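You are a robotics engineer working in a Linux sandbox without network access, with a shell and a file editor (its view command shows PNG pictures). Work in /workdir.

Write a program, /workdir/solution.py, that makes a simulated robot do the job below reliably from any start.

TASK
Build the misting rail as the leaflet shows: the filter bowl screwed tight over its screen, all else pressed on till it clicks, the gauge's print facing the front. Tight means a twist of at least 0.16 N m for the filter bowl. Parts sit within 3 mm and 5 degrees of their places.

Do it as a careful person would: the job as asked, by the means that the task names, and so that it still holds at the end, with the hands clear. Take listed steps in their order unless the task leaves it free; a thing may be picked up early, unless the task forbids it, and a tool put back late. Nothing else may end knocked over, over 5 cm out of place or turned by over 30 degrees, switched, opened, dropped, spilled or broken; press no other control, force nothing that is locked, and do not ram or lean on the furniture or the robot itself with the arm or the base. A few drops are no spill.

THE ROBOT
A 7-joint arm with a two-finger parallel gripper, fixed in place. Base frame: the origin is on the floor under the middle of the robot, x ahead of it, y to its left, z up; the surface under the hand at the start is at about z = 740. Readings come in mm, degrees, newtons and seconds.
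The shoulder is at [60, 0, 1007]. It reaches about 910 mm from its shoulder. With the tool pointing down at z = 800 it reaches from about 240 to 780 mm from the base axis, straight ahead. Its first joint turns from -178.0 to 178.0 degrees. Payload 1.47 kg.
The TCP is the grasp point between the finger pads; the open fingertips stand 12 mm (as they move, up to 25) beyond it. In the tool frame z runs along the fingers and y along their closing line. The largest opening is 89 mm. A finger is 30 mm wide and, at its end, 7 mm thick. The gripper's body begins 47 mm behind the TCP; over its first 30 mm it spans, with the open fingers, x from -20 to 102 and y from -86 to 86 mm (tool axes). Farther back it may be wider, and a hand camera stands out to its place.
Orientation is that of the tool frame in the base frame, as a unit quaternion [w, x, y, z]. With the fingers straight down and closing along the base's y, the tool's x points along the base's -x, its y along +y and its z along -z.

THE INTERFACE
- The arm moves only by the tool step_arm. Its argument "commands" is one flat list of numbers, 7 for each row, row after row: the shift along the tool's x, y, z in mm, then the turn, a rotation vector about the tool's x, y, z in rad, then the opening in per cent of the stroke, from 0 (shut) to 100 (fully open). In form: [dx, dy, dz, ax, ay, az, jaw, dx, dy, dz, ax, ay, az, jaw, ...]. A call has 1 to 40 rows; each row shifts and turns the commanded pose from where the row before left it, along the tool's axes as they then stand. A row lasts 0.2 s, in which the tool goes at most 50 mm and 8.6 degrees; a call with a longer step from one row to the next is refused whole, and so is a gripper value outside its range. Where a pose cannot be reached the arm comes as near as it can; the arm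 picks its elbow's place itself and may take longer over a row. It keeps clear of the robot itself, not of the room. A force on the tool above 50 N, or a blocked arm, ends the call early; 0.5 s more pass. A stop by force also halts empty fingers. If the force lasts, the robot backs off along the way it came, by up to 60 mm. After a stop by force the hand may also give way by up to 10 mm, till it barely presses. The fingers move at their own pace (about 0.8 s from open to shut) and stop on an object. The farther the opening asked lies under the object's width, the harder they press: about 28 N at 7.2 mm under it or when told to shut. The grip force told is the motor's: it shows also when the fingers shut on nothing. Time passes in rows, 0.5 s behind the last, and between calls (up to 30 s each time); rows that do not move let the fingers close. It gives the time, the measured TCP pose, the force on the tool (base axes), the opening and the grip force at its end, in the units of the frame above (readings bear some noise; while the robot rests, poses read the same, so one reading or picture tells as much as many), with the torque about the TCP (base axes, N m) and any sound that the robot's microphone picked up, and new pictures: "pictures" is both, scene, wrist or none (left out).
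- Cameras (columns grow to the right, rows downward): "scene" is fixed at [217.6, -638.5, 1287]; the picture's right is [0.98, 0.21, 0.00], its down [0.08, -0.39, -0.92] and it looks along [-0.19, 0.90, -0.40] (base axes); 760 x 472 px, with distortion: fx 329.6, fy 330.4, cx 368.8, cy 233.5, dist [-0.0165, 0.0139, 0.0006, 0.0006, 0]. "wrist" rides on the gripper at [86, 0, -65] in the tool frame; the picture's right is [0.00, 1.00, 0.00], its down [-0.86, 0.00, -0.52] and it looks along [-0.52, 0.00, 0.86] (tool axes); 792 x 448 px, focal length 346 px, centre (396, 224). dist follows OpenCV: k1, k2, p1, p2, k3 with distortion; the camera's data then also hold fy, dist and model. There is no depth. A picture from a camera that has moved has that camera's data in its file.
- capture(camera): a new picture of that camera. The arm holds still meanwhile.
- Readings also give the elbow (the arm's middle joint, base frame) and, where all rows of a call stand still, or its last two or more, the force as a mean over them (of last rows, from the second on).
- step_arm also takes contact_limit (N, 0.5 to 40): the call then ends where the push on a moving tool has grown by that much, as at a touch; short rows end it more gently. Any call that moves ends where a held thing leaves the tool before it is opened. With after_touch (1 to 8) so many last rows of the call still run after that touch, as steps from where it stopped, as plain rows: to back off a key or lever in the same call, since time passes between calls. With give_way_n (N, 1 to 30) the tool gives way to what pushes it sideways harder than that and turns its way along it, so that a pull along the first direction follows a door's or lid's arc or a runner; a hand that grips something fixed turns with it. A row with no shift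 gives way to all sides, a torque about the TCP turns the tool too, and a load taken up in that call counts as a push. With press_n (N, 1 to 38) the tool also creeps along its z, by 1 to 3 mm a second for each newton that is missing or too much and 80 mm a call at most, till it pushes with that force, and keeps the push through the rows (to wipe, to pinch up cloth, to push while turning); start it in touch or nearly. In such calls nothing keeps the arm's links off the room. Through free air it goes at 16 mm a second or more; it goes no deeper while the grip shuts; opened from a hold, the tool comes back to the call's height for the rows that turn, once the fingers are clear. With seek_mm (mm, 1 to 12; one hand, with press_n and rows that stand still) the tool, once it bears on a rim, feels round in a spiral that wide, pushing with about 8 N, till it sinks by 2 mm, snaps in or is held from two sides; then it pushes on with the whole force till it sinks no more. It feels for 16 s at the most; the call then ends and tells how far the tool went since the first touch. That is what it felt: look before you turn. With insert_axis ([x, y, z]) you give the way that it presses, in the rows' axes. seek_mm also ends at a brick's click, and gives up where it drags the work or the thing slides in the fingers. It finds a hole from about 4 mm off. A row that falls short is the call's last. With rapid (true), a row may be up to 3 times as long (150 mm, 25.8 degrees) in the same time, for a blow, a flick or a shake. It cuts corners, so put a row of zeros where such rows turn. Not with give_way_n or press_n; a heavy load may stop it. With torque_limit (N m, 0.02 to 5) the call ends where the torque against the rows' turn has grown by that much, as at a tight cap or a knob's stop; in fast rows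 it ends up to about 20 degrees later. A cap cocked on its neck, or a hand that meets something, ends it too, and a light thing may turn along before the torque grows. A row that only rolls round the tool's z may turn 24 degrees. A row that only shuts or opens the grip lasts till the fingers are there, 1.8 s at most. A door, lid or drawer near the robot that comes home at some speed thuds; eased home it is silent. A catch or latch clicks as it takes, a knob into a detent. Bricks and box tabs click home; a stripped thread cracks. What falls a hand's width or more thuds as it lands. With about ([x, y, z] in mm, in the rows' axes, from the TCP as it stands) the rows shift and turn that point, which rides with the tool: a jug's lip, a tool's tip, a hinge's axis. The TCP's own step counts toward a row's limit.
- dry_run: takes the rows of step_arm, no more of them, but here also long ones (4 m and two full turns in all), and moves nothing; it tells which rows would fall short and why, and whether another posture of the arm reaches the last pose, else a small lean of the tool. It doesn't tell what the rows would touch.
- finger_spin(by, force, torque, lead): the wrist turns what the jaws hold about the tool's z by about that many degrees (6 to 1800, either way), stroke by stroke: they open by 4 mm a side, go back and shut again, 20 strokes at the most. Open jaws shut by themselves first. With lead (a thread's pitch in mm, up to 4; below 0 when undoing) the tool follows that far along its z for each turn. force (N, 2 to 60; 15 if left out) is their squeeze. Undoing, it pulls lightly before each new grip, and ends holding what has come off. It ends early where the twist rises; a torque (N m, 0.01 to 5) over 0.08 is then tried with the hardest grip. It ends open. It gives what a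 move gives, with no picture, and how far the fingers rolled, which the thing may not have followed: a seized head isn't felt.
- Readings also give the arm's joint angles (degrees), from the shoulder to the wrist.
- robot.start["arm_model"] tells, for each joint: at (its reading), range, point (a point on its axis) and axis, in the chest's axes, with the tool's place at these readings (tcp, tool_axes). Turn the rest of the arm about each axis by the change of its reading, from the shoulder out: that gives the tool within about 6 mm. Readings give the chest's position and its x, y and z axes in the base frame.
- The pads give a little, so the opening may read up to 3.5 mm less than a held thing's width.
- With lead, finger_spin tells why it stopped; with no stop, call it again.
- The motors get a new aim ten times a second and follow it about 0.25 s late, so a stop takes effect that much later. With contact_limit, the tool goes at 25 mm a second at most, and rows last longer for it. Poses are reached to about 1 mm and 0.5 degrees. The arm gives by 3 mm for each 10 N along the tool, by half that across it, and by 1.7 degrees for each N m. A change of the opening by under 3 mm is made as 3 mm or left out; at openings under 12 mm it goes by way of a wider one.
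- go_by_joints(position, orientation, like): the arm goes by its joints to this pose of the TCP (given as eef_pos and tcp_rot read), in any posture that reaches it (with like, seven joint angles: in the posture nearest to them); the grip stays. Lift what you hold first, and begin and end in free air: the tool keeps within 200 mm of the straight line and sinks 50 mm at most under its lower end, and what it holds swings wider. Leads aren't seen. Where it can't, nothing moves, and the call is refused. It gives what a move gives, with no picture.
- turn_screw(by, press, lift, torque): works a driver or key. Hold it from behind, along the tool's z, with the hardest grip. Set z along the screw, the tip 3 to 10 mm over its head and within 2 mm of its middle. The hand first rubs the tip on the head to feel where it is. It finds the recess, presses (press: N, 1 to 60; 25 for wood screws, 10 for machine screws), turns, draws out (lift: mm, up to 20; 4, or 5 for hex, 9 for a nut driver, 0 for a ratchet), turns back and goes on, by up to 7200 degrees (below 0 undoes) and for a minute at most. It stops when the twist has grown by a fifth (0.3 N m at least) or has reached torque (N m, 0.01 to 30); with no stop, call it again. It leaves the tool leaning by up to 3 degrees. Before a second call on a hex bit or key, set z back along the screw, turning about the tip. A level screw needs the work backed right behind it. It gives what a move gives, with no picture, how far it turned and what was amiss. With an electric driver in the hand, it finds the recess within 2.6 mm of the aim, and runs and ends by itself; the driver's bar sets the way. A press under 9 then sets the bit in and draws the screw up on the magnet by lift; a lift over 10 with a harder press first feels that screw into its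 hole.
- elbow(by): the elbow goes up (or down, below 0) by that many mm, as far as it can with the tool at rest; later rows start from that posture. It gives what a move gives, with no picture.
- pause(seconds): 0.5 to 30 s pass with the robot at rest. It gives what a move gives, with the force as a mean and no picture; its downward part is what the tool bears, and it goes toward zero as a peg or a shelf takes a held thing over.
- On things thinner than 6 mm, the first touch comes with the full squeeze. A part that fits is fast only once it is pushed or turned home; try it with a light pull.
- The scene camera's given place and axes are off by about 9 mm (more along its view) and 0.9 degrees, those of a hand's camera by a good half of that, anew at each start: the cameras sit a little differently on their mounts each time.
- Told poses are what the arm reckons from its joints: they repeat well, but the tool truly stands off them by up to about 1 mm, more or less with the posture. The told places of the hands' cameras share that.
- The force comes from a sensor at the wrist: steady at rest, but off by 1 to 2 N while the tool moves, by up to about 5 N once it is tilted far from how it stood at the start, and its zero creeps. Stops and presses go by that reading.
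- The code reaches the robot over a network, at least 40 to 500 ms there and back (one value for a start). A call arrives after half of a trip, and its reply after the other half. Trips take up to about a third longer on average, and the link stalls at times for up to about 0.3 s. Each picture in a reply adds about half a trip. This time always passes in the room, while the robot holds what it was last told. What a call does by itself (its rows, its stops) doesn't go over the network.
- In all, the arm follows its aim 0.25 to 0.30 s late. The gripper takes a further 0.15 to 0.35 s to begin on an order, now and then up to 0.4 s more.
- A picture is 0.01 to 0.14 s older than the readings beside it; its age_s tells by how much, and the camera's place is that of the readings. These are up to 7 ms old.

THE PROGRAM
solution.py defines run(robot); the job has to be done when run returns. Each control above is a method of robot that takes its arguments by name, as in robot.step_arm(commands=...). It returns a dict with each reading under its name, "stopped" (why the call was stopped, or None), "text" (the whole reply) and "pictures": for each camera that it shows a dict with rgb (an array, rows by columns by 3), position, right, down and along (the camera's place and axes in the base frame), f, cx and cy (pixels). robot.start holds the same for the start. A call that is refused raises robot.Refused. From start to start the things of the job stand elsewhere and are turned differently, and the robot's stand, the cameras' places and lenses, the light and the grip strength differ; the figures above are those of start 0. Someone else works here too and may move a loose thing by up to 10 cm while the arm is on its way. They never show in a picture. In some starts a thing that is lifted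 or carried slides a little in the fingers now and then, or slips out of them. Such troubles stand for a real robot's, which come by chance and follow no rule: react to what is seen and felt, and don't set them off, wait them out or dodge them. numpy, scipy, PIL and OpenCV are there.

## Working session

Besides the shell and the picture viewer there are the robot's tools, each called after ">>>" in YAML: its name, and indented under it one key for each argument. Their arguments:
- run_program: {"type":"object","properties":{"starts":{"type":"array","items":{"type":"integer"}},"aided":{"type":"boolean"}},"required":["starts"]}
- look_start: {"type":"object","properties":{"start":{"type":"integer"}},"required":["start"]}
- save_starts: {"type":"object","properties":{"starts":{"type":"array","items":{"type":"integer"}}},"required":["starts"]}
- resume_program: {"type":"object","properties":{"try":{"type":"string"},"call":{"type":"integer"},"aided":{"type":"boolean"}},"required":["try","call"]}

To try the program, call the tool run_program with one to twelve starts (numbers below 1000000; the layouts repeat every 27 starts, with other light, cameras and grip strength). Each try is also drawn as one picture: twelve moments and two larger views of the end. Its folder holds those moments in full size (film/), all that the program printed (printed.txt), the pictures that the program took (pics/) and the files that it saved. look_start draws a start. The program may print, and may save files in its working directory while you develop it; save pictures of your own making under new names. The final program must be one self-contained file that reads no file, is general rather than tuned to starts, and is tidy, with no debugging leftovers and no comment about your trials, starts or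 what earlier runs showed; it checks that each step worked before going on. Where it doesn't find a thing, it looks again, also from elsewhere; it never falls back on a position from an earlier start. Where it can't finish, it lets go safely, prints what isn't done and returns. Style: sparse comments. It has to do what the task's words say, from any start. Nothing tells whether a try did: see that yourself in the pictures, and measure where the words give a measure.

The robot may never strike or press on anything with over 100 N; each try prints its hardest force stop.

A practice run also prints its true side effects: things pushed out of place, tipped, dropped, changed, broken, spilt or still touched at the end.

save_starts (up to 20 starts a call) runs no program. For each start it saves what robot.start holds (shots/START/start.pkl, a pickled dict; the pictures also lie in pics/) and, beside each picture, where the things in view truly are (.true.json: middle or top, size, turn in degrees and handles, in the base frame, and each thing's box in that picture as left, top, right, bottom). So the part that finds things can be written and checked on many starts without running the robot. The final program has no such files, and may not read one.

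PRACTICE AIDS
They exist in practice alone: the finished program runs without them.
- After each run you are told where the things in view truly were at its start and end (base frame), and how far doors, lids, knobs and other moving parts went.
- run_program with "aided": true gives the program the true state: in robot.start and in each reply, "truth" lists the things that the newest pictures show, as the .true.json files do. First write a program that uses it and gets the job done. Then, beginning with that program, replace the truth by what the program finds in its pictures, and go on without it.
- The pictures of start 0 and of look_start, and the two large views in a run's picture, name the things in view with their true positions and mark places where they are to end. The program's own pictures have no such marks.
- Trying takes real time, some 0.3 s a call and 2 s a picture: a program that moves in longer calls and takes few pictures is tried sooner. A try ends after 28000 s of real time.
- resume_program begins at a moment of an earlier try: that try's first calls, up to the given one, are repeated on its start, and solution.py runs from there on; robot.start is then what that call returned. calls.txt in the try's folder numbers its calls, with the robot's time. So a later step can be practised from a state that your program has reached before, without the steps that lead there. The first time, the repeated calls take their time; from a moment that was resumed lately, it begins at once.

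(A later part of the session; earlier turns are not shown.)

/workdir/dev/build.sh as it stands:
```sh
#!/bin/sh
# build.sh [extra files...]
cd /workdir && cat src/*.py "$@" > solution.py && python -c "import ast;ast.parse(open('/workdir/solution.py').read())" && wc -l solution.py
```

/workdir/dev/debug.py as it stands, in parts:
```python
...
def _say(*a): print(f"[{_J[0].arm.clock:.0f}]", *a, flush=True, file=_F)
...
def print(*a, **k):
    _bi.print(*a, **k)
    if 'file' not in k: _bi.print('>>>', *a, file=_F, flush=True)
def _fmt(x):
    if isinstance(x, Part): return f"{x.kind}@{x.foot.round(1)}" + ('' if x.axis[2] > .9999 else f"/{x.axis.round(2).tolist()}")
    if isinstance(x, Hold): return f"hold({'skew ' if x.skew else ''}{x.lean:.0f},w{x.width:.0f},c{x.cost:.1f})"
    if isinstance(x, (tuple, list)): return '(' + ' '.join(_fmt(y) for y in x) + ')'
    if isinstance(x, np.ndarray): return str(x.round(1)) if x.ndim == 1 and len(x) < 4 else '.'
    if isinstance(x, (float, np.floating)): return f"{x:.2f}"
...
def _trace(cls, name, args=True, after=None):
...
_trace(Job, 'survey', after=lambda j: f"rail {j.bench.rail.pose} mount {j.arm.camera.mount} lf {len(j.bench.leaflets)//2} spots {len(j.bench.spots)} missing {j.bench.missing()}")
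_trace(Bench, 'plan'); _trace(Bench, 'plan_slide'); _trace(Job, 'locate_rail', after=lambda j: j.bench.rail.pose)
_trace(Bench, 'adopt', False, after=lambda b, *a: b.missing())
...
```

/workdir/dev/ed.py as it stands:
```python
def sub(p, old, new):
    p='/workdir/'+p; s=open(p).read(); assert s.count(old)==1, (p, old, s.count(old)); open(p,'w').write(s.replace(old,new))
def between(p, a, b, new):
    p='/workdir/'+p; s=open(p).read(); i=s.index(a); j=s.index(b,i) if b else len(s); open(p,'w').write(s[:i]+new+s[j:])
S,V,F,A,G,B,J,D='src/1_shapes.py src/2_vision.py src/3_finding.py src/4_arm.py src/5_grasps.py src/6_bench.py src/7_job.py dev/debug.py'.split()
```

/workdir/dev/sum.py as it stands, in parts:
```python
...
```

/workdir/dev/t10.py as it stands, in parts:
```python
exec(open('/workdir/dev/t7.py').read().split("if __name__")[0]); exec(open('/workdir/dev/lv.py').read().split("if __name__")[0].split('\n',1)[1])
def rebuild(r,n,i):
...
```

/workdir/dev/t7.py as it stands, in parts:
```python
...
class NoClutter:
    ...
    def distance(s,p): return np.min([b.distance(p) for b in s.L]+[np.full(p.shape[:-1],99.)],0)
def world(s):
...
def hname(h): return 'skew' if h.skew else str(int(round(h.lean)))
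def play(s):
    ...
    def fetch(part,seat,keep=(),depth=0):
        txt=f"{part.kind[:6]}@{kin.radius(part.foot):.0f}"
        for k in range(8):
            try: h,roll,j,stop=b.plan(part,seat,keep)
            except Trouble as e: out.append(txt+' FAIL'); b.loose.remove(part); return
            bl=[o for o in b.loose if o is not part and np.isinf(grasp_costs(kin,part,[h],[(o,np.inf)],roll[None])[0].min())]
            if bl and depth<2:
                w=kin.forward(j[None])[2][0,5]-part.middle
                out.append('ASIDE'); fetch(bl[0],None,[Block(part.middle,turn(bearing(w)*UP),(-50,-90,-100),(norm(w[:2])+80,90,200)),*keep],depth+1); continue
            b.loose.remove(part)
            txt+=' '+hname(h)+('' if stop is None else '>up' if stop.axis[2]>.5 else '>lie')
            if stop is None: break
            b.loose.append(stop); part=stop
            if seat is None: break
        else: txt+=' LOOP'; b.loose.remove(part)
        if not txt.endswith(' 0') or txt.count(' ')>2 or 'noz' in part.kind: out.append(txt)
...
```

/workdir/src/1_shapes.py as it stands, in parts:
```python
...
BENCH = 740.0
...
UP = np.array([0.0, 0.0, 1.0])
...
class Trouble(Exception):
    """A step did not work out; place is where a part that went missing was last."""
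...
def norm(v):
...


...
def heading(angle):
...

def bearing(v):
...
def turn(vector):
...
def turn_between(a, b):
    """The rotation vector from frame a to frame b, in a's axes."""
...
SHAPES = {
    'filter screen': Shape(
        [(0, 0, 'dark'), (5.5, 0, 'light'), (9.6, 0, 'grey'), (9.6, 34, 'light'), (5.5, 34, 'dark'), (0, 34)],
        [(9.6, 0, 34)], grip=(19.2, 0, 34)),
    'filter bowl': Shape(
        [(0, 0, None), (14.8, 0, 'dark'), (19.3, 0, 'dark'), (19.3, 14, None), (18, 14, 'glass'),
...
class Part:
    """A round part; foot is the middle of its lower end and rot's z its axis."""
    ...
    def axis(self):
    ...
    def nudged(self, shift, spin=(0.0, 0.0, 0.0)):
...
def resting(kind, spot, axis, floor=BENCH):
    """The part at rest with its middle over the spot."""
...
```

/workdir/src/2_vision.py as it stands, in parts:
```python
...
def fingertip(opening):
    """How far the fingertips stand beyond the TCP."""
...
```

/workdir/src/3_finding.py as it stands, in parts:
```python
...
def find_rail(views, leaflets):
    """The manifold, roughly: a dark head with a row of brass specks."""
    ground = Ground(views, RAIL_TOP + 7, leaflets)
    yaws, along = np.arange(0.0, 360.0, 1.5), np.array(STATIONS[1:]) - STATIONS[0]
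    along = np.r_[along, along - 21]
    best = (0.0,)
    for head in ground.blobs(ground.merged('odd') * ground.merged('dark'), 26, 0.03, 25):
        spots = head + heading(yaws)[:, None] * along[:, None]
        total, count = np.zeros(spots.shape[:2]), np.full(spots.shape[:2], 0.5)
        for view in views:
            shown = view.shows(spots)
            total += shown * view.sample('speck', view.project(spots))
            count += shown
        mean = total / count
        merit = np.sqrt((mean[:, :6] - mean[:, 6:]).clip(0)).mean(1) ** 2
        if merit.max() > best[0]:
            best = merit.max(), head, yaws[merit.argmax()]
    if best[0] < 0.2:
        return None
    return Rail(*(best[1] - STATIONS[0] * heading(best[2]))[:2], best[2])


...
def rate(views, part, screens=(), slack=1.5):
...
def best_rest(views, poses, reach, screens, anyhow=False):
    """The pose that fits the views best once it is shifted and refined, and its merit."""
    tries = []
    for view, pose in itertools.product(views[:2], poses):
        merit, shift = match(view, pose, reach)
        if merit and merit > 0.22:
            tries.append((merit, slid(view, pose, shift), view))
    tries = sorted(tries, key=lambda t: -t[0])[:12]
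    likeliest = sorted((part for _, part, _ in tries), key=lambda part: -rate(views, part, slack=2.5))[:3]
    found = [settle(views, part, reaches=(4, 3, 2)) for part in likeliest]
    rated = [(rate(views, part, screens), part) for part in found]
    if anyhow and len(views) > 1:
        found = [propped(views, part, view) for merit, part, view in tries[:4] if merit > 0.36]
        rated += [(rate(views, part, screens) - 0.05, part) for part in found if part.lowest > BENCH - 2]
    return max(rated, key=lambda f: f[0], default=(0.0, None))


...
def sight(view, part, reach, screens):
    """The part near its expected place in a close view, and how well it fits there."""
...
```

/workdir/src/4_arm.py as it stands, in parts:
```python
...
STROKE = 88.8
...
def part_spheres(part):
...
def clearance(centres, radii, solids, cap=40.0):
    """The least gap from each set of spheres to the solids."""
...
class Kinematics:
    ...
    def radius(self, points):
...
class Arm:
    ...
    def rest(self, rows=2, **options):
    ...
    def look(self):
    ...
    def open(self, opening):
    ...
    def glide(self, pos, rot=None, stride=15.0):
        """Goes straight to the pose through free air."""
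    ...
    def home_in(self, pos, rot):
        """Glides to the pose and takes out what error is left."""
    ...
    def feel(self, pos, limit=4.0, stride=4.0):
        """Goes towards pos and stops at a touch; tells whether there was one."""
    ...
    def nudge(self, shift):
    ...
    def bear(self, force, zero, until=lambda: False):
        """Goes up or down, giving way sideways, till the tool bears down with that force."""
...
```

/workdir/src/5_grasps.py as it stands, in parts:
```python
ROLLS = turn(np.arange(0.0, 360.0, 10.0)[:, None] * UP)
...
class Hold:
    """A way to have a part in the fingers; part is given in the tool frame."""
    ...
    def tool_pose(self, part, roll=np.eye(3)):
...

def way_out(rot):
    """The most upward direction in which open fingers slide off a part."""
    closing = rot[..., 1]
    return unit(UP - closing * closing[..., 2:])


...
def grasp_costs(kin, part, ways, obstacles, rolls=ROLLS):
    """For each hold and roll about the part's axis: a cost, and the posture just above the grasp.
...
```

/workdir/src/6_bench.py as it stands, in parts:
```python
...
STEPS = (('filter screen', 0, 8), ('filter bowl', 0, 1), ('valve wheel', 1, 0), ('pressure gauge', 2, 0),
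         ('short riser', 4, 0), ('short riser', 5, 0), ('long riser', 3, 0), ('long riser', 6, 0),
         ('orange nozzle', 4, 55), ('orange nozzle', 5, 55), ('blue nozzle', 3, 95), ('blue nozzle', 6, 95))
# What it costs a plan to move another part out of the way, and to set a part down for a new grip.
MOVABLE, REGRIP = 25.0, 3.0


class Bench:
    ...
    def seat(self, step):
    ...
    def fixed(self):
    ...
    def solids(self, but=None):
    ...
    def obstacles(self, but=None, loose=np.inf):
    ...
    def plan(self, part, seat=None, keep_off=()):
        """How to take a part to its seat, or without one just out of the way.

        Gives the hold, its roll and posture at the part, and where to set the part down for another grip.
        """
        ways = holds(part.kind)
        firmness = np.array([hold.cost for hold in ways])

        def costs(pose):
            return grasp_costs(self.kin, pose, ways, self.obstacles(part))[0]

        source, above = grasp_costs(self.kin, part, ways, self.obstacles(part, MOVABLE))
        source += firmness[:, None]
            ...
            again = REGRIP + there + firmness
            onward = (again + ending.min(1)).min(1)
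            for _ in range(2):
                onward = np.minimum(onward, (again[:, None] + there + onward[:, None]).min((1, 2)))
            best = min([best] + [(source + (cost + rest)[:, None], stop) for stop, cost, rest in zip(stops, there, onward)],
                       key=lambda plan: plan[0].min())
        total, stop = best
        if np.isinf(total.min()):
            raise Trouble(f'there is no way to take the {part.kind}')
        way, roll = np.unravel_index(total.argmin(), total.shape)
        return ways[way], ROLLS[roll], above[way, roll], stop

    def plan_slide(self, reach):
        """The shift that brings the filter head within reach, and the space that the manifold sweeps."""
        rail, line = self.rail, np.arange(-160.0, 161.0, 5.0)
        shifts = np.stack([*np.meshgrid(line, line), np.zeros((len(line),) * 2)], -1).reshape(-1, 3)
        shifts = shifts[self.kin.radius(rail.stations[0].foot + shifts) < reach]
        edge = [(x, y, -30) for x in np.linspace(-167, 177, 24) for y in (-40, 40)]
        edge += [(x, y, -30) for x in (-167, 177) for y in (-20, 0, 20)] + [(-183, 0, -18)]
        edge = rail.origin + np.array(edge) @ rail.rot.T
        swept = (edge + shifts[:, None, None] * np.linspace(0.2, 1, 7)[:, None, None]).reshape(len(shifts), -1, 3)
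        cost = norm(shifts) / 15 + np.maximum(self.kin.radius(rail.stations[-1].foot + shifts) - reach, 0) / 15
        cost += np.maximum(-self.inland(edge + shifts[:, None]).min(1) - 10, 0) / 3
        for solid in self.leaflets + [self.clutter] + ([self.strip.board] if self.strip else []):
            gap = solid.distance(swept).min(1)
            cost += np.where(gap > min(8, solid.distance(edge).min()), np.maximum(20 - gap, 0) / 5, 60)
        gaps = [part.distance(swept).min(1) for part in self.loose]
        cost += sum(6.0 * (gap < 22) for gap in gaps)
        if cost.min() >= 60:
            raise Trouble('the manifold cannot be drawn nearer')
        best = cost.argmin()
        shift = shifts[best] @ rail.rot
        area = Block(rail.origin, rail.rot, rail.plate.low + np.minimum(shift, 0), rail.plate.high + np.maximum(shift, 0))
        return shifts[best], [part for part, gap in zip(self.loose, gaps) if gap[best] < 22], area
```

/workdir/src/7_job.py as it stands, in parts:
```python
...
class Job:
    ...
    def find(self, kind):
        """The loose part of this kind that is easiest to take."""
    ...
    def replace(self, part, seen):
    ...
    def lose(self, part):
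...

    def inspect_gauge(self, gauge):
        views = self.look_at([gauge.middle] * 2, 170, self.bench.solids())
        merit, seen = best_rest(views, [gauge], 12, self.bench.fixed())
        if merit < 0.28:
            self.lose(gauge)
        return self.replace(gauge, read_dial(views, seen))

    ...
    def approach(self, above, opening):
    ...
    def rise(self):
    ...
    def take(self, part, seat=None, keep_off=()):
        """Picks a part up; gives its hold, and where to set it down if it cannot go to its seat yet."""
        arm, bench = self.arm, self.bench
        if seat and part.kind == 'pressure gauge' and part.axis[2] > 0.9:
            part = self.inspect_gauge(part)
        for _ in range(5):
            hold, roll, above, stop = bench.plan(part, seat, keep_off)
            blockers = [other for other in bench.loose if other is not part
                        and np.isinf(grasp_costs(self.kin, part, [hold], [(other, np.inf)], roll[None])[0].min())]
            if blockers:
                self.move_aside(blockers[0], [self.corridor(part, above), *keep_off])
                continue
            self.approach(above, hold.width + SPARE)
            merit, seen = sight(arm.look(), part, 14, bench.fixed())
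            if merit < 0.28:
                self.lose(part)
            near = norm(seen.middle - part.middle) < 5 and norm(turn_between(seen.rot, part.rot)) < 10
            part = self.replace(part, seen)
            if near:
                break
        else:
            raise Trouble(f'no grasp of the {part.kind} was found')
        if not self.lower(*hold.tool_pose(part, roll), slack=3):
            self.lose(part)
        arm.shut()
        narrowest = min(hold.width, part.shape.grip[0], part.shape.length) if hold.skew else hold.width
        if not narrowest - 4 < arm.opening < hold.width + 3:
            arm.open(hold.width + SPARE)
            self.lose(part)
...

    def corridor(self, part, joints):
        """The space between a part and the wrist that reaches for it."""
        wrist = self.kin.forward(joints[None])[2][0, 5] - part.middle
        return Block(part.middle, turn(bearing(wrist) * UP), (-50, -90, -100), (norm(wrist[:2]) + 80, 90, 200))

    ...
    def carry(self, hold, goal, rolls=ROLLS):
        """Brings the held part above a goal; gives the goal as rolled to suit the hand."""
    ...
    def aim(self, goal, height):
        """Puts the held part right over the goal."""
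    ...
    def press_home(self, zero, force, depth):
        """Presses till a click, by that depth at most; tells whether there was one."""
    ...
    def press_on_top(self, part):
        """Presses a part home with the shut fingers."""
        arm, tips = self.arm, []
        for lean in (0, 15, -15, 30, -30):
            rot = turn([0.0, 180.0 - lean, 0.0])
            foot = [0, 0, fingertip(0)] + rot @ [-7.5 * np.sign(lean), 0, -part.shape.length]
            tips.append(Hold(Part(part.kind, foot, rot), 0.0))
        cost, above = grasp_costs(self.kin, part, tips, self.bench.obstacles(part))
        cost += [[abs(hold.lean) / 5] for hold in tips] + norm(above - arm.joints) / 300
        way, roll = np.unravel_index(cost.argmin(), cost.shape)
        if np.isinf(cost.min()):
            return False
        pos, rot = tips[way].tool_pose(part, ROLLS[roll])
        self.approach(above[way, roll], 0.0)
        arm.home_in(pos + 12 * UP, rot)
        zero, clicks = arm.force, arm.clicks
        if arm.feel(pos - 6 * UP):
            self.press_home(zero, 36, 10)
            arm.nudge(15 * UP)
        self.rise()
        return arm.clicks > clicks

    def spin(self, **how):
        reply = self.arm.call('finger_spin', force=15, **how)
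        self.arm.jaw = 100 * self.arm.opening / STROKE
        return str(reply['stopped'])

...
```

View /workdir/pics/m.png

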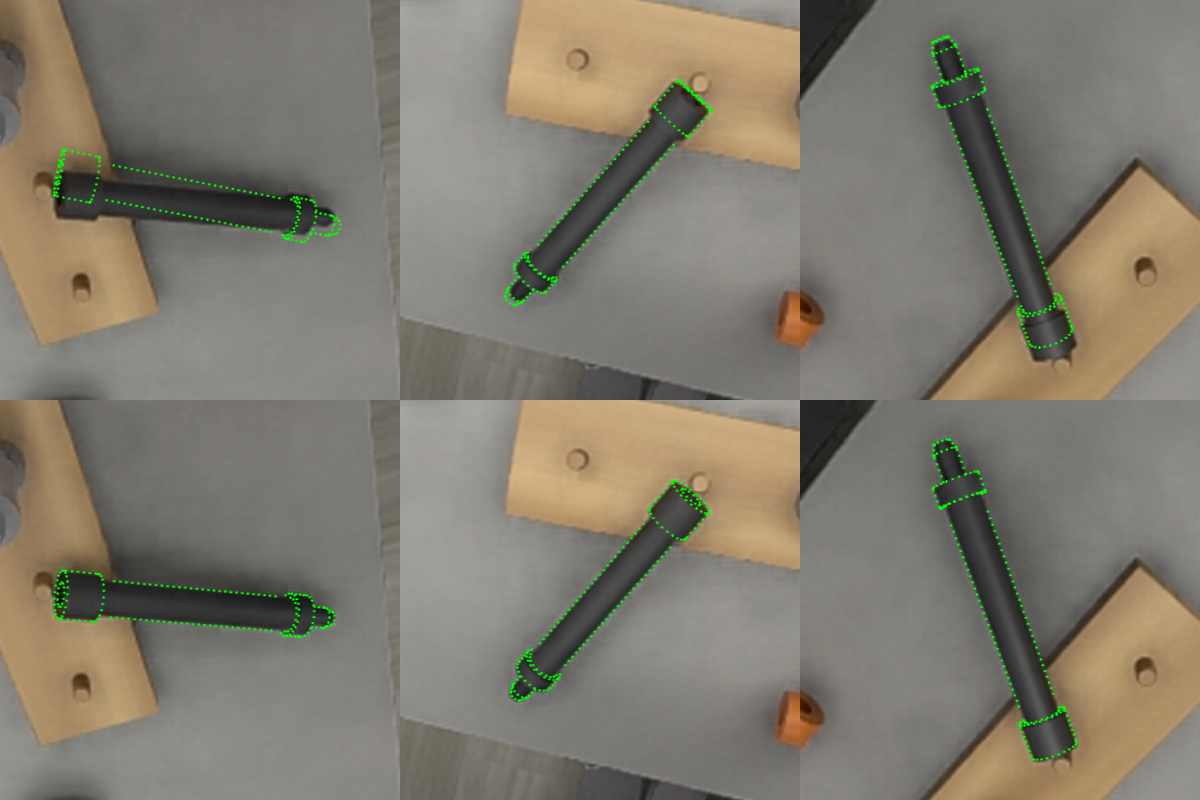

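```bash
cd /workdir && cat > /tmp/e.py <<'EOF'
exec(open('/workdir/dev/ed.py').read())
sub(F,'''        rated += [(rate(views, part, screens) - 0.05, part) for part in found if part.lowest > BENCH - 2]
''','''        rated += [(rate(views, part, screens) - 0.05, part.nudged(max(BENCH - part.lowest, 0) * UP))
                  for part in found if part.lowest > BENCH - 5]
''')
sub(G,'''def way_out(rot):''','''def touches(kind):
    """Ways to set the shut fingertips on a point."""
    return [Hold(Part(kind, [0, 0, fingertip(0)] + rot @ [-7.5 * np.sign(lean), 0, 0], rot), 0.0, abs(lean) / 5)
            for lean in (0, 15, -15, 30, -30) for rot in [turn([0.0, 180.0 - lean, 0.0])]]


def way_out(rot):''')
sub(B,'''        Gives the hold, its roll and posture at the part, and where to set the part down for another grip.
''','''        Gives the hold, its roll and posture at the part, and where to set the part down for another grip;
        or None if there is no way.
''')
sub(B,'''            raise Trouble(f'there is no way to take the {part.kind}')
''','''            return None
''')
sub(B,'''    def plan_slide(''','''    def plan_touch(self, part, points, rolls=ROLLS):
        """How the shut fingertips get onto a point of the part and on to the others: cost, posture above, pose."""
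        ways, points = touches(part.kind), [Part(part.kind, point, np.eye(3)) for point in points]
        costs, postures = zip(*(grasp_costs(self.kin, point, ways, self.obstacles(part), rolls) for point in points))
        cost = np.max(costs, 0) + [[hold.cost] for hold in ways]
        way, roll = np.unravel_index(cost.argmin(), cost.shape)
        return cost.min(), postures[0][way, roll], ways[way].tool_pose(points[0], rolls[roll])

    def plan_drag(self, part):
        """How to drag a part into the open with the fingertips on top of it: posture above, pose, shift."""
        line = part.middle + np.arange(80.0)[:, None] * UP
        top, spheres, options = line[part.distance(line) <= 0][-1], part_spheres(part), []
        for yaw in np.arange(0.0, 360.0, 20.0):
            way, rolls = heading(yaw), turn((yaw + np.array([0, 180, 20, 200, -20, 160]))[:, None] * UP)
            cost, above, pose = self.plan_touch(part, [top - 8 * way, top + (DRAG - 8) * way], rolls)
            path = spheres[:, :3] + np.array([0.3, 0.6, 1.0])[:, None, None] * DRAG * way
            room = clearance(path, spheres[:, 3], self.solids(part), 20).mean()
            cost += abs(self.kin.radius(top + DRAG * way) - 500) / 10 - room
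            options.append((cost, above, pose, DRAG * way))
        cost, *plan = min(options, key=lambda option: option[0])
        if np.isinf(cost):
            raise Trouble(f'there is no way to take the {part.kind}')
        return plan

    def plan_slide(''')
sub(B,"MOVABLE, REGRIP = 25.0, 3.0\n","MOVABLE, REGRIP = 25.0, 3.0\nDRAG = 36.0\n")
sub(J,'''            hold, roll, above, stop = bench.plan(part, seat, keep_off)
''','''            plan = bench.plan(part, seat, keep_off)
            if not plan or len(keep_off) > 3:
                self.dislodge(part)
            hold, roll, above, stop = plan
''')
sub(J,'''            merit, seen = sight(arm.look(), part, 14, bench.fixed())
            if merit < 0.28:
                self.lose(part)
            near = norm(seen.middle - part.middle) < 5 and norm(turn_between(seen.rot, part.rot)) < 10
            part = self.replace(part, seen)
            if near:
                break
''','''            part, as_planned = self.confirm(part)
            if as_planned:
                break
''')
sub(J,'''    def inspect_gauge(self, gauge):''','''    def confirm(self, part):
        """The part as seen from just above it, and whether that is much as expected."""
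        merit, seen = sight(self.arm.look(), part, 14, self.bench.fixed())
        if merit < 0.28:
            self.lose(part)
        near = norm(seen.middle - part.middle) < 5 and norm(turn_between(seen.rot, part.rot)) < 10
        return self.replace(part, seen), near

    def inspect_gauge(self, gauge):''')
sub(J,'''    def corridor(self, part, joints):''','''    def touch(self, pos, rot):
        """Sets the fingertips on something that is expected at this pose; gives the force at rest, or None."""
        self.arm.home_in(pos + 12 * UP, rot)
        zero = self.arm.force
        return zero if self.arm.feel(pos - 7 * UP, limit=3) else None

    def dislodge(self, part):
        """Drags a part that the fingers cannot get round, which then has to be found anew."""
        arm = self.arm
        above, pose, shift = self.bench.plan_drag(part)
        self.approach(above, 0.0)
        part, as_planned = self.confirm(part)
        if not as_planned:
            raise Trouble(f'the {part.kind} has moved')
        zero = self.touch(*pose)
        if zero is not None:
            arm.bear(4, zero)
            arm.feel(arm.pos + shift, limit=10)
        self.rise()
        self.bench.loose.remove(part)
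        raise Trouble(f'the {part.kind} had to be dragged clear', part.middle)

    def corridor(self, part, joints):''')
between(J,"        arm, tips = self.arm, []\n","    def spin(",'''        arm, clicks = self.arm, self.arm.clicks
        cost, above, pose = self.bench.plan_touch(part, [part.foot + part.shape.length * UP])
        if np.isinf(cost):
            return False
        self.approach(above, 0.0)
        zero = self.touch(*pose)
        if zero is not None:
            self.press_home(zero, 36, 10)
            arm.nudge(15 * UP)
        self.rise()
        return arm.clicks > clicks

''')
sub(D,"_trace(Bench, 'plan'); ","_trace(Bench, 'plan'); _trace(Bench, 'plan_drag'); _trace(Job, 'touch'); ")
sub('dev/t7.py',"""            try: h,roll,j,stop=b.plan(part,seat,keep)
            except Trouble as e:""","""            try: h,roll,j,stop=b.plan(part,seat,keep)
            except TypeError as e:""")
EOF
python /tmp/e.py && python dev/t8.py 030_start18 | head -2
cat > /tmp/t.py <<'EOF'
__name__='x'; exec(open('/workdir/dev/t7.py').read())
rng=np.random.default_rng(0); n=dict(ok=0,drag=0,none=0,block=0)
for s in range(0,27,2):
  for k in range(4):
    b=world(s); kind=['short riser','long riser','orange nozzle','filter screen'][k]
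    p=[q for q in b.loose if q.kind==kind][0]; b.loose.remove(p)
    # lay it against something
    for _ in range(3000):
        base=b.strip.board if rng.random()<.6 else b.rail.plate
        side=rng.choice([-1,1]); c=base.origin+base.rot@[rng.uniform(-80,80),side*(base.high[1]+SHAPES[kind].radius+rng.uniform(0,6)),0]
        q=resting(kind,c,heading(bearing(base.rot[:,0])+rng.choice([0,180])+rng.normal(0,5))); sp=part_spheres(q)
        if clearance(sp[None,:,:3],sp[:,3]*.85,b.solids())[0]>0: break
    b.loose.append(q); b.done=[4,6,8,0][k]
    b.loose=[o for o in b.loose if o is q or o.kind not in [t[0] for t in STEPS[:b.done]]]
    t0=time.time(); pl=b.plan(q,b.seat(b.done)); t1=time.time()
    if pl: print(s,kind,'strip' if base is b.strip.board else 'plate','plan',hname(pl[0]),f'{t1-t0:.0f}s'); continue
    try: j,pose,sh=b.plan_drag(q); print(s,kind,'strip' if base is b.strip.board else 'plate','DRAG',(sh@base.rot*[1,side,1]).round(),'lean',np.degrees(np.arccos(-pose[1][2,2])).round(),f'{t1-t0:.0f}s {time.time()-t1:.0f}s',flush=True)
    except Trouble as e: print(s,kind,'NONE',kin.radius(q.middle))
EOF
timeout 550 python /tmp/t.py
```

```text
start18 #26 long riser 12s truth ([368.0, 236.0, 756.0], 101)  found [369. 235. 756.] tilt 101 e 1.1 m 0.69 
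start18 #61 orange nozzle 2s truth ([334.0, 103.0, 750.0], 87)  found [335. 101. 750.] tilt 90 e 2.5 m 0.69 
0 short riser plate DRAG [34. 11.  0.] lean 0.0 2s 1s
0 long riser strip DRAG [-10.  35.   0.] lean 15.0 3s 1s
0 orange nozzle strip plan skew 5s
0 filter screen plate plan skew 1s
2 short riser strip DRAG [21. 29.  0.] lean 0.0 2s 1s
2 long riser strip DRAG [ 9. 35.  0.] lean 15.0 2s 1s
2 orange nozzle plate DRAG [31. 17.  0.] lean 30.0 5s 1s
2 filter screen strip plan skew 5s
4 short riser strip DRAG [-12.  34.   0.] lean 15.0 2s 1s
4 long riser plate DRAG [25. 26.  0.] lean nan 2s 1s
4 orange nozzle plate plan skew 1s
4 filter screen strip plan skew 1s
6 short riser plate DRAG [14. 33.  0.] lean 0.0 2s 1s
6 long riser strip DRAG [-23.  28.   0.] lean 0.0 2s 1s
6 orange nozzle plate plan skew 1s
6 filter screen plate plan 75 5s
8 short riser plate DRAG [-8. 35.  0.] lean 0.0 2s 1s
8 long riser plate DRAG [ 8. 35.  0.] lean 15.0 2s 1s
8 orange nozzle strip plan skew 1s
8 filter screen plate plan 75 5s
10 short riser strip DRAG [-14.  33.   0.] lean 30.0 2s 1s
10 long riser NONE 760.7062433238644
10 orange nozzle NONE 760.2815625036062
10 filter screen strip plan skew 3s
12 short riser strip DRAG [-5. 36.  0.] lean 30.0 2s 1s
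12 long riser strip DRAG [-17.  32.   0.] lean 0.0 2s 1s
12 orange nozzle NONE 739.1343424818601
12 filter screen strip plan skew 5s
14 short riser plate DRAG [30. 20.  0.] lean 0.0 2s 1s
14 long riser strip DRAG [-24.  27.   0.] lean 15.0 2s 1s
14 orange nozzle NONE 707.5573300083479
14 filter screen strip plan skew 5s
16 short riser plate DRAG [17. 32.  0.] lean 0.0 2s 1s
16 long riser plate DRAG [17. 32.  0.] lean 0.0 2s 1s
16 orange nozzle strip plan skew 5s
16 filter screen strip plan skew 5s
18 short riser strip DRAG [-11.  34.   0.] lean 15.0 2s 1s
18 long riser strip DRAG [-25.  26.   0.] lean 15.0 2s 1s
18 orange nozzle strip plan skew 1s
18 filter screen plate plan skew 6s
20 short riser plate DRAG [20. 30.  0.] lean 0.0 2s 1s
20 long riser plate DRAG [35. 10.  0.] lean 30.0 3s 1s
20 orange nozzle plate plan skew 5s
20 filter screen strip plan skew 6s
22 short riser NONE 754.0460695325253
22 long riser strip DRAG [31. 19.  0.] lean 15.0 2s 1s
22 orange nozzle strip plan skew 5s
22 filter screen strip plan skew 6s
24 short riser plate DRAG [-5. 36.  0.] lean 0.0 2s 1s
24 long riser plate DRAG [-5. 36.  0.] lean 15.0 3s 1s
24 orange nozzle plate plan skew 1s
24 filter screen plate plan skew 3s
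26 short riser strip DRAG [11. 34.  0.] lean 15.0 2s 1s
26 long riser NONE 698.4189353679002
26 orange nozzle strip plan skew 1s
26 filter screen strip plan skew 1sTraceback (most recent call last):
  File "/workdir/dev/t8.py", line 24, in <module>
    if bad or (t and t['tilt'] not in (0,1,89,90,91,180)): print(txt,f"found {p.middle.round()} tilt {tl:.0f} e {e:.1f} m {rate(V,p):.2f}",'BAD'*int(bad),flush=True)
                                                           ~~~~~^^^^^^^^^^^^^^^^^^^^^^^^^^^^^^^^^^^^^^^^^^^^^^^^^^^^^^^^^^^^^^^^^^^^^^^^^^^^^^^^^^^^^^^^^^^^^^^^^^^^^
BrokenPipeError: [Errno 32] Broken pipe
Exception ignored on flushing sys.stdout:
BrokenPipeError: [Errno 32] Broken pipe
/tmp/t.py:17: RuntimeWarning: invalid value encountered in arccos
  try: j,pose,sh=b.plan_drag(q); print(s,kind,'strip' if base is b.strip.board else 'plate','DRAG',(sh@base.rot*[1,side,1]).round(),'lean',np.degrees(np.arccos(-pose[1][2,2])).round(),f'{t1-t0:.0f}s {time.time()-t1:.0f}s',flush=True)
```

```bash
cd /workdir && python dev/sum.py 031 230; cat > /tmp/e.py <<'EOF'
exec(open('/workdir/dev/ed.py').read())
sub(B,'''        if np.isinf(cost):
            raise Trouble(f'there is no way to take''','''        if np.isinf(cost) or (part.axis[2] > 0.9 and part.lowest > BENCH + 10):
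            raise Trouble(f'there is no way to take''')
EOF
python /tmp/e.py
cat > dev/x3.py <<'EOF'


_DONE = set(); _DROP = [None]; _rise = Job.rise; _ns = Job.next_step
def _release(a, rng, kick):
    a.jaw = 100 * (a.opening + 5) / STROKE
    kind, a.held = a.held.kind, None
    a.robot.step_arm(commands=[0, 0, 0, 0, 0, 0, a.jaw] * 2 + [*(np.r_[rng.normal(0, kick, 2), 8] @ a.rot), 0, 0, 0, a.jaw] * 2); a.rest(6)
    raise Trouble(f'TEST dropped the {kind}', a.pos)
def _dr(self):
    a = self.arm
    if a.held and _DROP[0] is not None:
        rng, _DROP[0] = _DROP[0], None
        a.glide(a.pos + rng.uniform(18, 45) * UP, stride=8); _release(a, rng, 7)
    _rise(self)
Job.rise = _dr
def _n3(self):
    b, a = self.bench, self.arm; kind = STEPS[b.done][0]
    if b.done == 0: _DONE.clear()
    if b.done in _DONE or a.held or not 4 <= b.done <= 8: return _ns(self)
    _DONE.add(b.done); rng = np.random.default_rng(int(abs(b.rail.pose[0]) * 100) + b.done)
    if b.done in (5, 6):
        _DROP[0] = rng; return _ns(self)
    part = self.find(kind)
    for _ in range(3000):
        base = b.strip.board if rng.random() < .5 else b.rail.plate
        c = base.origin + base.rot @ [rng.uniform(-80, 80), rng.choice([-1, 1]) * (base.high[1] + SHAPES[kind].radius + rng.uniform(1, 4)), 0]
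        q = resting(kind, c, heading(bearing(base.rot[:, 0]) + rng.choice([0, 180]))); sp = part_spheres(q)
        if clearance(sp[None, :, :3], sp[:, 3] * .85, b.solids(part))[0] > 0 and self.kin.radius(c) < 640:
            q = q.nudged((base.high[2] + base.origin[2] - BENCH) * UP)
            pl = b.plan(part, q)
            if pl and pl[3] is None: break
    hold, stop = self.take(part, q)
    q = self.carry(hold, q); self.aim(q, 0); _say('TEST lays', _fmt(q)); _release(a, rng, 0)
Job.next_step = _n3
EOF
dev/build.sh dev/debug.py dev/x3.py
```

```text
== 031_start100 [855] END done 12 cpu 42 refusals 1 setdowns 1
   [354]    ! snap stopped in row 6: the force on the tool changed by as much as was asked; the commanded pose now lies on the row's line, as far along as the tool got
== 031_start101 [1171] END done 12 cpu 72 refusals 4 setdowns 4
   [81] plan_slide (696.00) -> ([-45.   5.   0.] (orange nozzle@[552.4 264.4 750. ]/[-0.65, 0.76, 0.0]) .)  
   >>> Setback: the orange nozzle is not where it was seen.
   [106] plan_slide (696.00) -> ([-45.   5.   0.] () .)  
   [285]   held #27 m0.63 dmid(tool) [-1.2  0.2  2.7] tip -0.1
   [337]   held #29 m0.62 dmid(tool) [-5.3  0.5 -0.5] tip -0.2
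   [825]    ! thud stopped in row 6: the held thing left the tool; the commanded pose is now the measured one
   [825]   LOST orange nozzle from [492.4 177.3 856.8] at [518.3 182.  884.5] ['travel', 'swing', '_g', 'glide', 'send', '_c', 'call'] w: [122.1, 38.1, 1296.0] | joints allow a turn about the tool's z of: [120.0, -220.0] | chest posi
   >>> Setback: the orange nozzle left the fingers.
== 031_start102 [1086] END done 12 cpu 68 refusals 3 setdowns 6
   [79] plan_slide (696.00) -> ([-15. -35.   0.] () .)  
== 031_start103 [1052] END done 12 cpu 48 refusals 4 setdowns 4
   [80] plan_slide (696.00) -> ([-45. -65.   0.] (orange nozzle@[586.  166.3 750. ]/[0.5, 0.87, 0.0] blue nozzle@[619.5  91.2 750. ]/[-0.33, 0.95, 0.0]) .)  
== 031_start104 [1292] END done 12 cpu 50 refusals 2 setdowns 2
   [316] caught  -> False z 783.9 
   [338] caught  -> False z 784.4 
   [359] caught  -> False z 785.5 
   [385] caught  -> False z 784.1 
   [419] caught  -> False z 787.8 
   [908] caught  -> False z 788.1 
== 031_start105 [932] END done 12 cpu 39 refusals 3 setdowns 2
2181 solution.py
```

>>> run_program:
  starts: [0,4,8,18]
  aided: true

```text
start 0: the program ran to its end; ended at 1563 s after 674 calls; force stops 0; side effects: none; picture: runs/032_start0/film.png
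truly, at the start (base frame, mm): mist manifold middle [560.0, 332.0, 768.0], turned -37.0 degrees; filter screen middle [288.0, 344.0, 757.0], turned -18.0 degrees; filter bowl middle [469.0, 578.0, 759.0], turned 60.0 degrees; valve wheel middle [285.0, 566.0, 753.0], turned -153.0 degrees; pressure gauge middle [387.0, 263.0, 755.0], turned 53.0 degrees; long riser middle [489.0, 235.0, 808.0], turned -74.0 degrees; blue nozzle middle [619.0, 71.0, 750.0], turned 152.0 degrees; short riser middle [525.0, 108.0, 788.0], turned -74.0 degrees; orange nozzle middle [659.0, 23.0, 750.0], turned 17.0 degrees; short riser middle [513.0, 151.0, 788.0], turned -74.0 degrees; orange nozzle middle [837.0, 147.0, 750.0], turned 123.0 degrees; long riser middle [501.0, 193.0, 808.0], turned -74.0 degrees; blue nozzle middle [557.0, -14.0, 750.0], turned -85.0 degrees; blue seedling pot middle [154.0, 522.0, 787.0], turned 54.0 degrees; pink seedling pot middle [214.0, 603.0, 787.0], turned 36.0 degrees; sight cap middle [55.0, 564.0, 765.0], turned -45.0 degrees
truly, at the end (base frame, mm): mist manifold middle [560.0, 331.0, 768.0], turned -36.0 degrees; filter screen middle [453.0, 409.0, 801.0], turned -24.0 degrees; filter bowl middle [454.0, 410.0, 804.0], turned -140.0 degrees; valve wheel middle [498.0, 377.0, 789.0], turned -150.0 degrees; pressure gauge middle [542.0, 345.0, 791.0], turned -37.0 degrees; long riser middle [489.0, 235.0, 808.0], turned -74.0 degrees; blue nozzle middle [619.0, 71.0, 750.0], turned 152.0 degrees; short riser middle [589.0, 244.0, 748.0], turned -126.0 degrees; orange nozzle middle [659.0, 23.0, 750.0], turned 17.0 degrees; short riser middle [616.0, 290.0, 810.0], turned -81.0 degrees; orange nozzle middle [837.0, 147.0, 750.0],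 turned 123.0 degrees; long riser middle [501.0, 193.0, 808.0], turned -74.0 degrees; blue nozzle middle [557.0, -14.0, 750.0], turned -85.0 degrees
Setback: TEST dropped the short riser.
Setback: the short riser had to be dragged clear.
Setback: the short riser had to be dragged clear.
Setback: the short riser was not found.
Setback: the short riser was not found.
Setback: the short riser was not found.
Setback: the short riser was not found.
Setback: the short riser was not found.
Not fitted: short riser, long riser, long riser, orange nozzle, orange nozzle, blue nozzle, blue nozzle

start 4: the program ran to its end; ended at 1082 s after 462 calls; force stops 0; side effects: none; picture: runs/032_start4/film.png
truly, at the start (base frame, mm): mist manifold middle [469.0, 287.0, 768.0], turned 134.0 degrees; filter screen middle [227.0, 351.0, 757.0], turned -110.0 degrees; filter bowl middle [433.0, 543.0, 767.0], turned -83.0 degrees; valve wheel middle [250.0, 547.0, 753.0], turned 166.0 degrees; pressure gauge middle [223.0, 271.0, 755.0], turned -104.0 degrees; long riser middle [362.0, 196.0, 808.0], turned -29.0 degrees; blue nozzle middle [617.0, 276.0, 750.0], turned -27.0 degrees; short riser middle [477.0, 131.0, 788.0], turned -29.0 degrees; orange nozzle middle [594.0, 52.0, 750.0], turned -14.0 degrees; short riser middle [438.0, 153.0, 788.0], turned -29.0 degrees; orange nozzle middle [332.0, 139.0, 750.0], turned -16.0 degrees; long riser middle [400.0, 174.0, 808.0], turned -29.0 degrees; blue nozzle middle [539.0, 85.0, 750.0], turned -153.0 degrees; peg strip middle [419.0, 164.0, 753.0], turned -29.0 degrees
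truly, at the end (base frame, mm): mist manifold middle [467.0, 285.0, 768.0], turned 134.0 degrees; filter screen middle [559.0, 191.0, 801.0], turned -158.0 degrees; filter bowl middle [559.0, 190.0, 804.0], turned 138.0 degrees; valve wheel middle [521.0, 230.0, 789.0], turned 171.0 degrees; pressure gauge middle [483.0, 270.0, 791.0], turned 135.0 degrees; long riser middle [362.0, 196.0, 808.0], turned -29.0 degrees; blue nozzle middle [617.0, 276.0, 750.0], turned -27.0 degrees; short riser middle [371.0, 249.0, 748.0], turned 68.0 degrees; orange nozzle middle [594.0, 52.0, 750.0], turned -14.0 degrees; short riser middle [419.0, 336.0, 810.0], turned -5.0 degrees; orange nozzle middle [332.0, 139.0, 750.0], turned -16.0 degrees; long riser middle [400.0, 174.0, 808.0], turned -29.0 degrees; blue nozzle middle [539.0, 85.0, 750.0], turned -153.0 degrees
Setback: TEST dropped the short riser.
Setback: the short riser had to be dragged clear.
Setback: the short riser had to be dragged clear.
Setback: the short riser had to be dragged clear.
Setback: the short riser had to be dragged clear.
Setback: the short riser had to be dragged clear.
Setback: the short riser had to be dragged clear.
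Setback: the short riser was not found.
Not fitted: short riser, long riser, long riser, orange nozzle, orange nozzle, blue nozzle, blue nozzle

start 8: the program ran to its end; ended at 1014 s after 437 calls; force stops 0; side effects: none; picture: runs/032_start8/film.png
truly, at the start (base frame, mm): mist manifold middle [271.0, 536.0, 768.0], turned 177.0 degrees; filter screen middle [-46.0, 526.0, 757.0], turned -94.0 degrees; filter bowl middle [-9.0, 656.0, 759.0], turned 101.0 degrees; valve wheel middle [87.0, 637.0, 753.0], turned 78.0 degrees; pressure gauge middle [-12.0, 388.0, 755.0], turned 14.0 degrees; long riser middle [179.0, 371.0, 808.0], turned -4.0 degrees; blue nozzle middle [482.0, 433.0, 750.0], turned -97.0 degrees; short riser middle [311.0, 362.0, 788.0], turned -4.0 degrees; orange nozzle middle [524.0, 617.0, 750.0], turned -156.0 degrees; short riser middle [267.0, 365.0, 788.0], turned -4.0 degrees; orange nozzle middle [469.0, 374.0, 750.0], turned 78.0 degrees; long riser middle [223.0, 368.0, 808.0], turned -4.0 degrees; blue nozzle middle [544.0, 478.0, 750.0], turned -108.0 degrees; peg strip middle [245.0, 366.0, 753.0], turned -4.0 degrees; blue seedling pot middle [-210.0, 428.0, 787.0], turned 99.0 degrees; pink seedling pot middle [-225.0, 528.0, 787.0], turned 81.0 degrees
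truly, at the end (base frame, mm): mist manifold middle [271.0, 536.0, 768.0], turned 176.0 degrees; filter screen middle [403.0, 527.0, 801.0], turned -137.0 degrees; filter bowl middle [403.0, 527.0, 804.0], turned -120.0 degrees; valve wheel middle [348.0, 531.0, 789.0], turned 124.0 degrees; pressure gauge middle [293.0, 534.0, 791.0], turned 177.0 degrees; long riser middle [179.0, 371.0, 808.0], turned -4.0 degrees; blue nozzle middle [482.0, 433.0, 750.0], turned -97.0 degrees; short riser middle [-11.0, 590.0, 773.0], turned -8.0 degrees; orange nozzle middle [524.0, 617.0, 750.0], turned -156.0 degrees; short riser middle [201.0, 540.0, 810.0], turned 3.0 degrees; orange nozzle middle [469.0, 374.0, 750.0], turned 78.0 degrees; long riser middle [223.0, 368.0, 808.0], turned -4.0 degrees; blue nozzle middle [544.0, 478.0, 750.0], turned -108.0 degrees; pink seedling pot middle [-225.0, 528.0, 787.0], turned 81.0 degrees; blue seedling pot middle [-210.0, 428.0, 787.0], turned 99.0 degrees; yellow seedling pot middle [-225.0, 628.0, 787.0], turned 90.0 degrees
Setback: the valve wheel is not where it was seen.
Setback: TEST dropped the short riser.
Setback: the short riser had to be dragged clear.
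Setback: the short riser has moved.
Setback: the short riser has moved.
Setback: the short riser had to be dragged clear.
Setback: TEST dropped the short riser.
Setback: the short riser is not where it was seen.
Setback: the arm was blocked (arm near the robot's body); the commanded pose is now the measured one.
Not fitted: short riser, long riser, long riser, orange nozzle, orange nozzle, blue nozzle, blue nozzle

start 18: the program ran to its end; ended at 1587 s after 656 calls; force stops 0; side effects: none; picture: runs/032_start18/film.png
truly, at the start (base frame, mm): mist manifold middle [622.0, 249.0, 768.0], turned -85.0 degrees; filter screen middle [583.0, 540.0, 757.0], turned -96.0 degrees; filter bowl middle [559.0, 477.0, 759.0], turned -47.0 degrees; valve wheel middle [434.0, 476.0, 753.0], turned -29.0 degrees; pressure gauge middle [447.0, 334.0, 755.0], turned 137.0 degrees; long riser middle [419.0, 255.0, 808.0], turned -87.0 degrees; blue nozzle middle [423.0, -10.0, 750.0], turned -170.0 degrees; short riser middle [426.0, 123.0, 788.0], turned -87.0 degrees; orange nozzle middle [530.0, 8.0, 750.0], turned -64.0 degrees; short riser middle [423.0, 167.0, 788.0], turned -87.0 degrees; orange nozzle middle [341.0, 143.0, 750.0], turned -89.0 degrees; long riser middle [421.0, 211.0, 808.0], turned -87.0 degrees; blue nozzle middle [469.0, 39.0, 750.0], turned 112.0 degrees; pale slat middle [573.0, -395.0, 747.0], turned 1.0 degrees; peg strip middle [422.0, 189.0, 753.0], turned -87.0 degrees; pale slat middle [573.0, -445.0, 747.0], turned -1.0 degrees
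truly, at the end (base frame, mm): mist manifold middle [622.0, 249.0, 768.0], turned -85.0 degrees; filter screen middle [611.0, 380.0, 801.0], turned -114.0 degrees; filter bowl middle [611.0, 381.0, 804.0], turned 142.0 degrees; valve wheel middle [615.0, 326.0, 789.0], turned -45.0 degrees; pressure gauge middle [620.0, 271.0, 791.0], turned -85.0 degrees; long riser middle [624.0, 221.0, 830.0], turned -108.0 degrees; blue nozzle middle [423.0, -10.0, 750.0], turned -170.0 degrees; short riser middle [631.0, 137.0, 810.0], turned -20.0 degrees; orange nozzle middle [530.0, 8.0, 750.0], turned -64.0 degrees; short riser middle [628.0, 179.0, 810.0], turned -111.0 degrees; orange nozzle middle [341.0, 143.0, 750.0], turned -89.0 degrees; long riser middle [385.0, 165.0, 748.0], turned -175.0 degrees; blue nozzle middle [469.0, 39.0, 750.0], turned 112.0 degrees; peg strip middle [424.0, 190.0, 753.0], turned -87.0 degrees
Setback: TEST dropped the short riser.
Setback: the short riser had to be dragged clear.
Setback: the short riser had to be dragged clear.
Setback: the short riser had to be dragged clear.
Setback: TEST dropped the short riser.
Setback: TEST dropped the long riser.
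Setback: TEST dropped the long riser.
Setback: the long riser had to be dragged clear.
Setback: the long riser had to be dragged clear.
Setback: the long riser has moved.
Setback: the long riser had to be dragged clear.
Setback: the long riser had to be dragged clear.
Setback: the long riser had to be dragged clear.
Not fitted: long riser, orange nozzle, orange nozzle, blue nozzle, blue nozzle
```

```bash
cd /workdir && for s in 0 4; do echo == $s; awk '/TEST dropped/{f=1} f' runs/032_start$s/log.txt | grep -v -e '^\[[0-9]*\]   bear 0.5' | cut -c1-190 | head -48; done
```

```text
== 0
>>> Setback: TEST dropped the short riser.
[543] adopt  -> None [] 15s
[543] plan (short riser@[513.2 150.4 755. ] short riser@[616.4 289.8 776. ] ()) -> (hold(15,w16,c1.9) . . None)  
[571] sight  -> (0.64 short riser@[512.7 150.4 755. ]) #38 
[582]   shut 16.1
[591]   TRUTH #39 short riser d(tool) [ 0.   0.  -0.3] dz 0.3 tilt 1 (thought 0) lean 15
[591]   held #39 m0.53 dmid(tool) [ 0.1 -0.6  0.1] tip -0.0
[591] sight_support  -> ([-0.6 -0.1  0. ] .)  
[600]   feel True left [0.5 0.1 6.8] F [ 0.5 -0.6  1. ]
[601]   bear 5: moved [ 0.1  0.1 -0.2] F [-1.6 -1.   5. ] 1s
[601]   press from depth allowance 6.0
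[606]    ! snap None
[606]   bear 30: moved [-1.2 -0.3 -1.1] F [-2.9 -1.  14.9] 4s
[610]   LANDED short riser lean 15 err x -0.0 y -0.1 z -0.7
[615] plan (short riser@[564.7 267.6 748.4]/[0.8, -0.6, 0.0] short riser@[650.1 264.6 776. ] ()) -> None  3s
[615] plan_drag (short riser@[564.7 267.6 748.4]/[0.8, -0.6, 0.0]) -> (. ([590.6 242.  779.5] .) [ -6.3 -35.5   0. ])  
[630] sight  -> (0.54 short riser@[564.5 267.  748.4]/[0.8, -0.6, 0.0]) #40 
[638]   feel True left [-0.3 -0.2  6.1] F [-0.1 -0.9  0.1]
[638] touch ([590.6 242.  779.5] .) -> [ 0.  -0.8 -0.2]  
[641]   bear 4: moved [-0.1 -0.1  0. ] F [-0.3 -0.1  2.9] 3s
[645]   feel False left [-0.1 -0.7 -2.1] F [-0.2 -0.6  0.1]
>>> Setback: the short riser had to be dragged clear.
[669] adopt  -> None [] 17s
[669] plan (short riser@[561.7 263.8 748.4]/[0.85, -0.52, 0.0] short riser@[650.1 264.6 776. ] ()) -> None  3s
[669] plan_drag (short riser@[561.7 263.8 748.4]/[0.85, -0.52, 0.0]) -> (. ([594.  240.7 779.5] .) [ -6.3 -35.5   0. ])  
[700] sight  -> (0.49 short riser@[562.1 263.1 748.4]/[0.85, -0.53, 0.0]) #44 
[708]   feel True left [-0.  -0.4  7. ] F [ 0.5 -1.3 -0. ]
[708] touch ([594.  240.7 779.5] .) -> [ 0.7 -0.6  0.2]  
[714]   bear 4: moved [-1.1 -1.1 -0.5] F [-0.3 -0.9  4.3] 6s
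[718]   feel False left [-0.7  0.1 -3.1] F [ 0.3 -0.1 -0. ]
>>> Setback: the short riser had to be dragged clear.
[742] adopt  -> None ['short riser'] 14s
[801] adopt  -> None ['short riser'] 15s
[832]   refusal go_by_joints it found no way there; nothing moved [ 92.7 -28.3   2.  135.4   1.4  42.   -0.8] [125.  -28.3  -0.  135.6  -0.   41.7   0. ]
[879] adopt  -> None ['short riser'] 17s
>>> Setback: the short riser was not found.
[911] adopt  -> None ['short riser'] 11s
[969] adopt  -> None ['short riser'] 13s
[1000]   refusal go_by_joints it found no way there; nothing moved [ 92.7 -28.3   1.9 135.4   1.8  41.9  -1.2] [125.  -28.3  -0.  135.6  -0.   41.7   0. ]
[1044] adopt  -> None ['short riser'] 14s
>>> Setback: the short riser was not found.
[1074] adopt  -> None ['short riser'] 10s
[1130] adopt  -> None ['short riser'] 15s
[1162]   refusal go_by_joints it found no way there; nothing moved [ 92.8 -28.2   1.9 135.3   1.5  42.1  -1.2] [125.  -28.3  -0.  135.6  -0.   41.7   0. ]
[1209] adopt  -> None ['short riser'] 14s
>>> Setback: the short riser was not found.
[1241] adopt  -> None ['short riser'] 13s
[1296] adopt  -> None ['short riser'] 14s
== 4
>>> Setback: TEST dropped the short riser.
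[481] adopt  -> None [] 15s
[481] plan (short riser@[439.4 154.3 755. ] short riser@[419.7 338.3 776. ] ()) -> (hold(-15,w16,c1.9) . . None)  
[506] sight  -> (0.65 short riser@[438.8 153.7 755. ]) #36 
[517]   shut 15.6
[526]   TRUTH #37 short riser d(tool) [ 0.   0.6 -0.2] dz 0.2 tilt 0 (thought 0) lean -15
[526]   held #37 m0.53 dmid(tool) [-0.1 -0.1 -0.1] tip 0.0
[526] sight_support  -> ([-0.5 -1.1  0. ] .)  
[534]   feel True left [-0.3 -0.2 15.8] F [ 0.3 -0.1 -0.2]
[540]   bear 5: moved [ 0.4  0.4 -8.4] F [-1.2 -0.7  5.7] 6s
[540]   press from depth allowance 6.0
[542]    ! snap None
[542]   bear 30: moved [ 0.8  0.8 -1.3] F [-1.6 -1.1 14.9] 3s
[550]   LANDED short riser lean -15 err x 0.3 y 0.2 z 0.3
[555] plan (short riser@[397.4 219.3 748.4]/[-0.92, 0.4, 0.0] short riser@[390.2 368.2 776. ] ()) -> None  2s
[555] plan_drag (short riser@[397.4 219.3 748.4]/[-0.92, 0.4, 0.0]) -> (. ([365.7 238.3 779.5] .) [-6.3 35.5  0. ])  
[566] sight  -> (0.57 short riser@[396.9 220.1 748.4]/[-0.92, 0.4, 0.0]) #38 
[574]   feel True left [-0.1 -0.1  8.4] F [ 0.1 -0.1  0.3]
[574] touch ([365.7 238.3 779.5] .) -> [ 0.  -0.2 -0. ]  
[577]   bear 4: moved [ 0.5  1.2 -0.3] F [-0.5  0.7  4.4] 3s
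[581]   feel False left [-0.4 -0.6 -1.8] F [ 0.  -0.2  0. ]
>>> Setback: the short riser had to be dragged clear.
[606] adopt  -> None [] 15s
[606] plan (short riser@[397.7 219.4 748.4]/[-0.92, 0.39, 0.0] short riser@[390.2 368.2 776. ] ()) -> None  2s
[606] plan_drag (short riser@[397.7 219.4 748.4]/[-0.92, 0.39, 0.0]) -> (. ([365.9 238.  779.5] .) [-6.3 35.5  0. ])  
[634] sight  -> (0.58 short riser@[397.  220.1 748.4]/[-0.92, 0.4, 0.0]) #42 
[643]   feel True left [-0.2  0.3  8.3] F [-0.5  0.6  1.1]
[643] touch ([365.9 238.  779.5] .) -> [ 0.  -0.1 -0. ]  
[644]   bear 4: moved [0.3 0.8 0.1] F [-0.6  0.9  3.9] 1s
[648]   feel False left [ 0.1 -0.5 -2. ] F [ 0.1 -0.1 -0.1]
>>> Setback: the short riser had to be dragged clear.
[673] adopt  -> None [] 12s
[673] plan (short riser@[399.4 225.7 748.4]/[-0.92, 0.39, 0.0] short riser@[390.2 368.2 776. ] ()) -> None  3s
[673] plan_drag (short riser@[399.4 225.7 748.4]/[-0.92, 0.39, 0.0]) -> (. ([367.5 244.3 779.5] .) [-6.3 35.5  0. ])  
[698] sight  -> (0.57 short riser@[398.5 226.3 748.4]/[-0.92, 0.39, 0.0]) #46 
[706]   feel True left [0.3 0.1 8.4] F [ 0.  -0.1  0.2]
[706] touch ([367.5 244.3 779.5] .) -> [ 0.3 -0.2 -0. ]  
[709]   bear 4: moved [ 0.4  0.9 -0.5] F [0.7 0.3 3.8] 3s
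[713]   feel False left [-0.5 -0.4 -1.7] F [-0.1 -0.2 -0.1]
>>> Setback: the short riser had to be dragged clear.
[738] adopt  -> None [] 11s
[738] plan (short riser@[399.4 225.7 748.4]/[-0.92, 0.38, 0.0] short riser@[390.2 368.2 776. ] ()) -> None  2s
[738] plan_drag (short riser@[399.4 225.7 748.4]/[-0.92, 0.38, 0.0]) -> (. ([367.5 244.1 779.5] .) [-6.3 35.5  0. ])  
[761] sight  -> (0.58 short riser@[398.6 226.2 748.4]/[-0.92, 0.39, 0.0]) #50 
[770]   feel True left [-0.4  0.4  8.3] F [ 0.4 -0.1  0.7]
[770] touch ([367.5 244.1 779.5] .) -> [-0.2 -0.1  0.2]  
[773]   bear 4: moved [ 0.3  1.2 -0.3] F [0.7 0.5 3.6] 3s
[777]   feel False left [-1.1 -0.7 -2.4] F [ 0.  -0.1  0.1]
```

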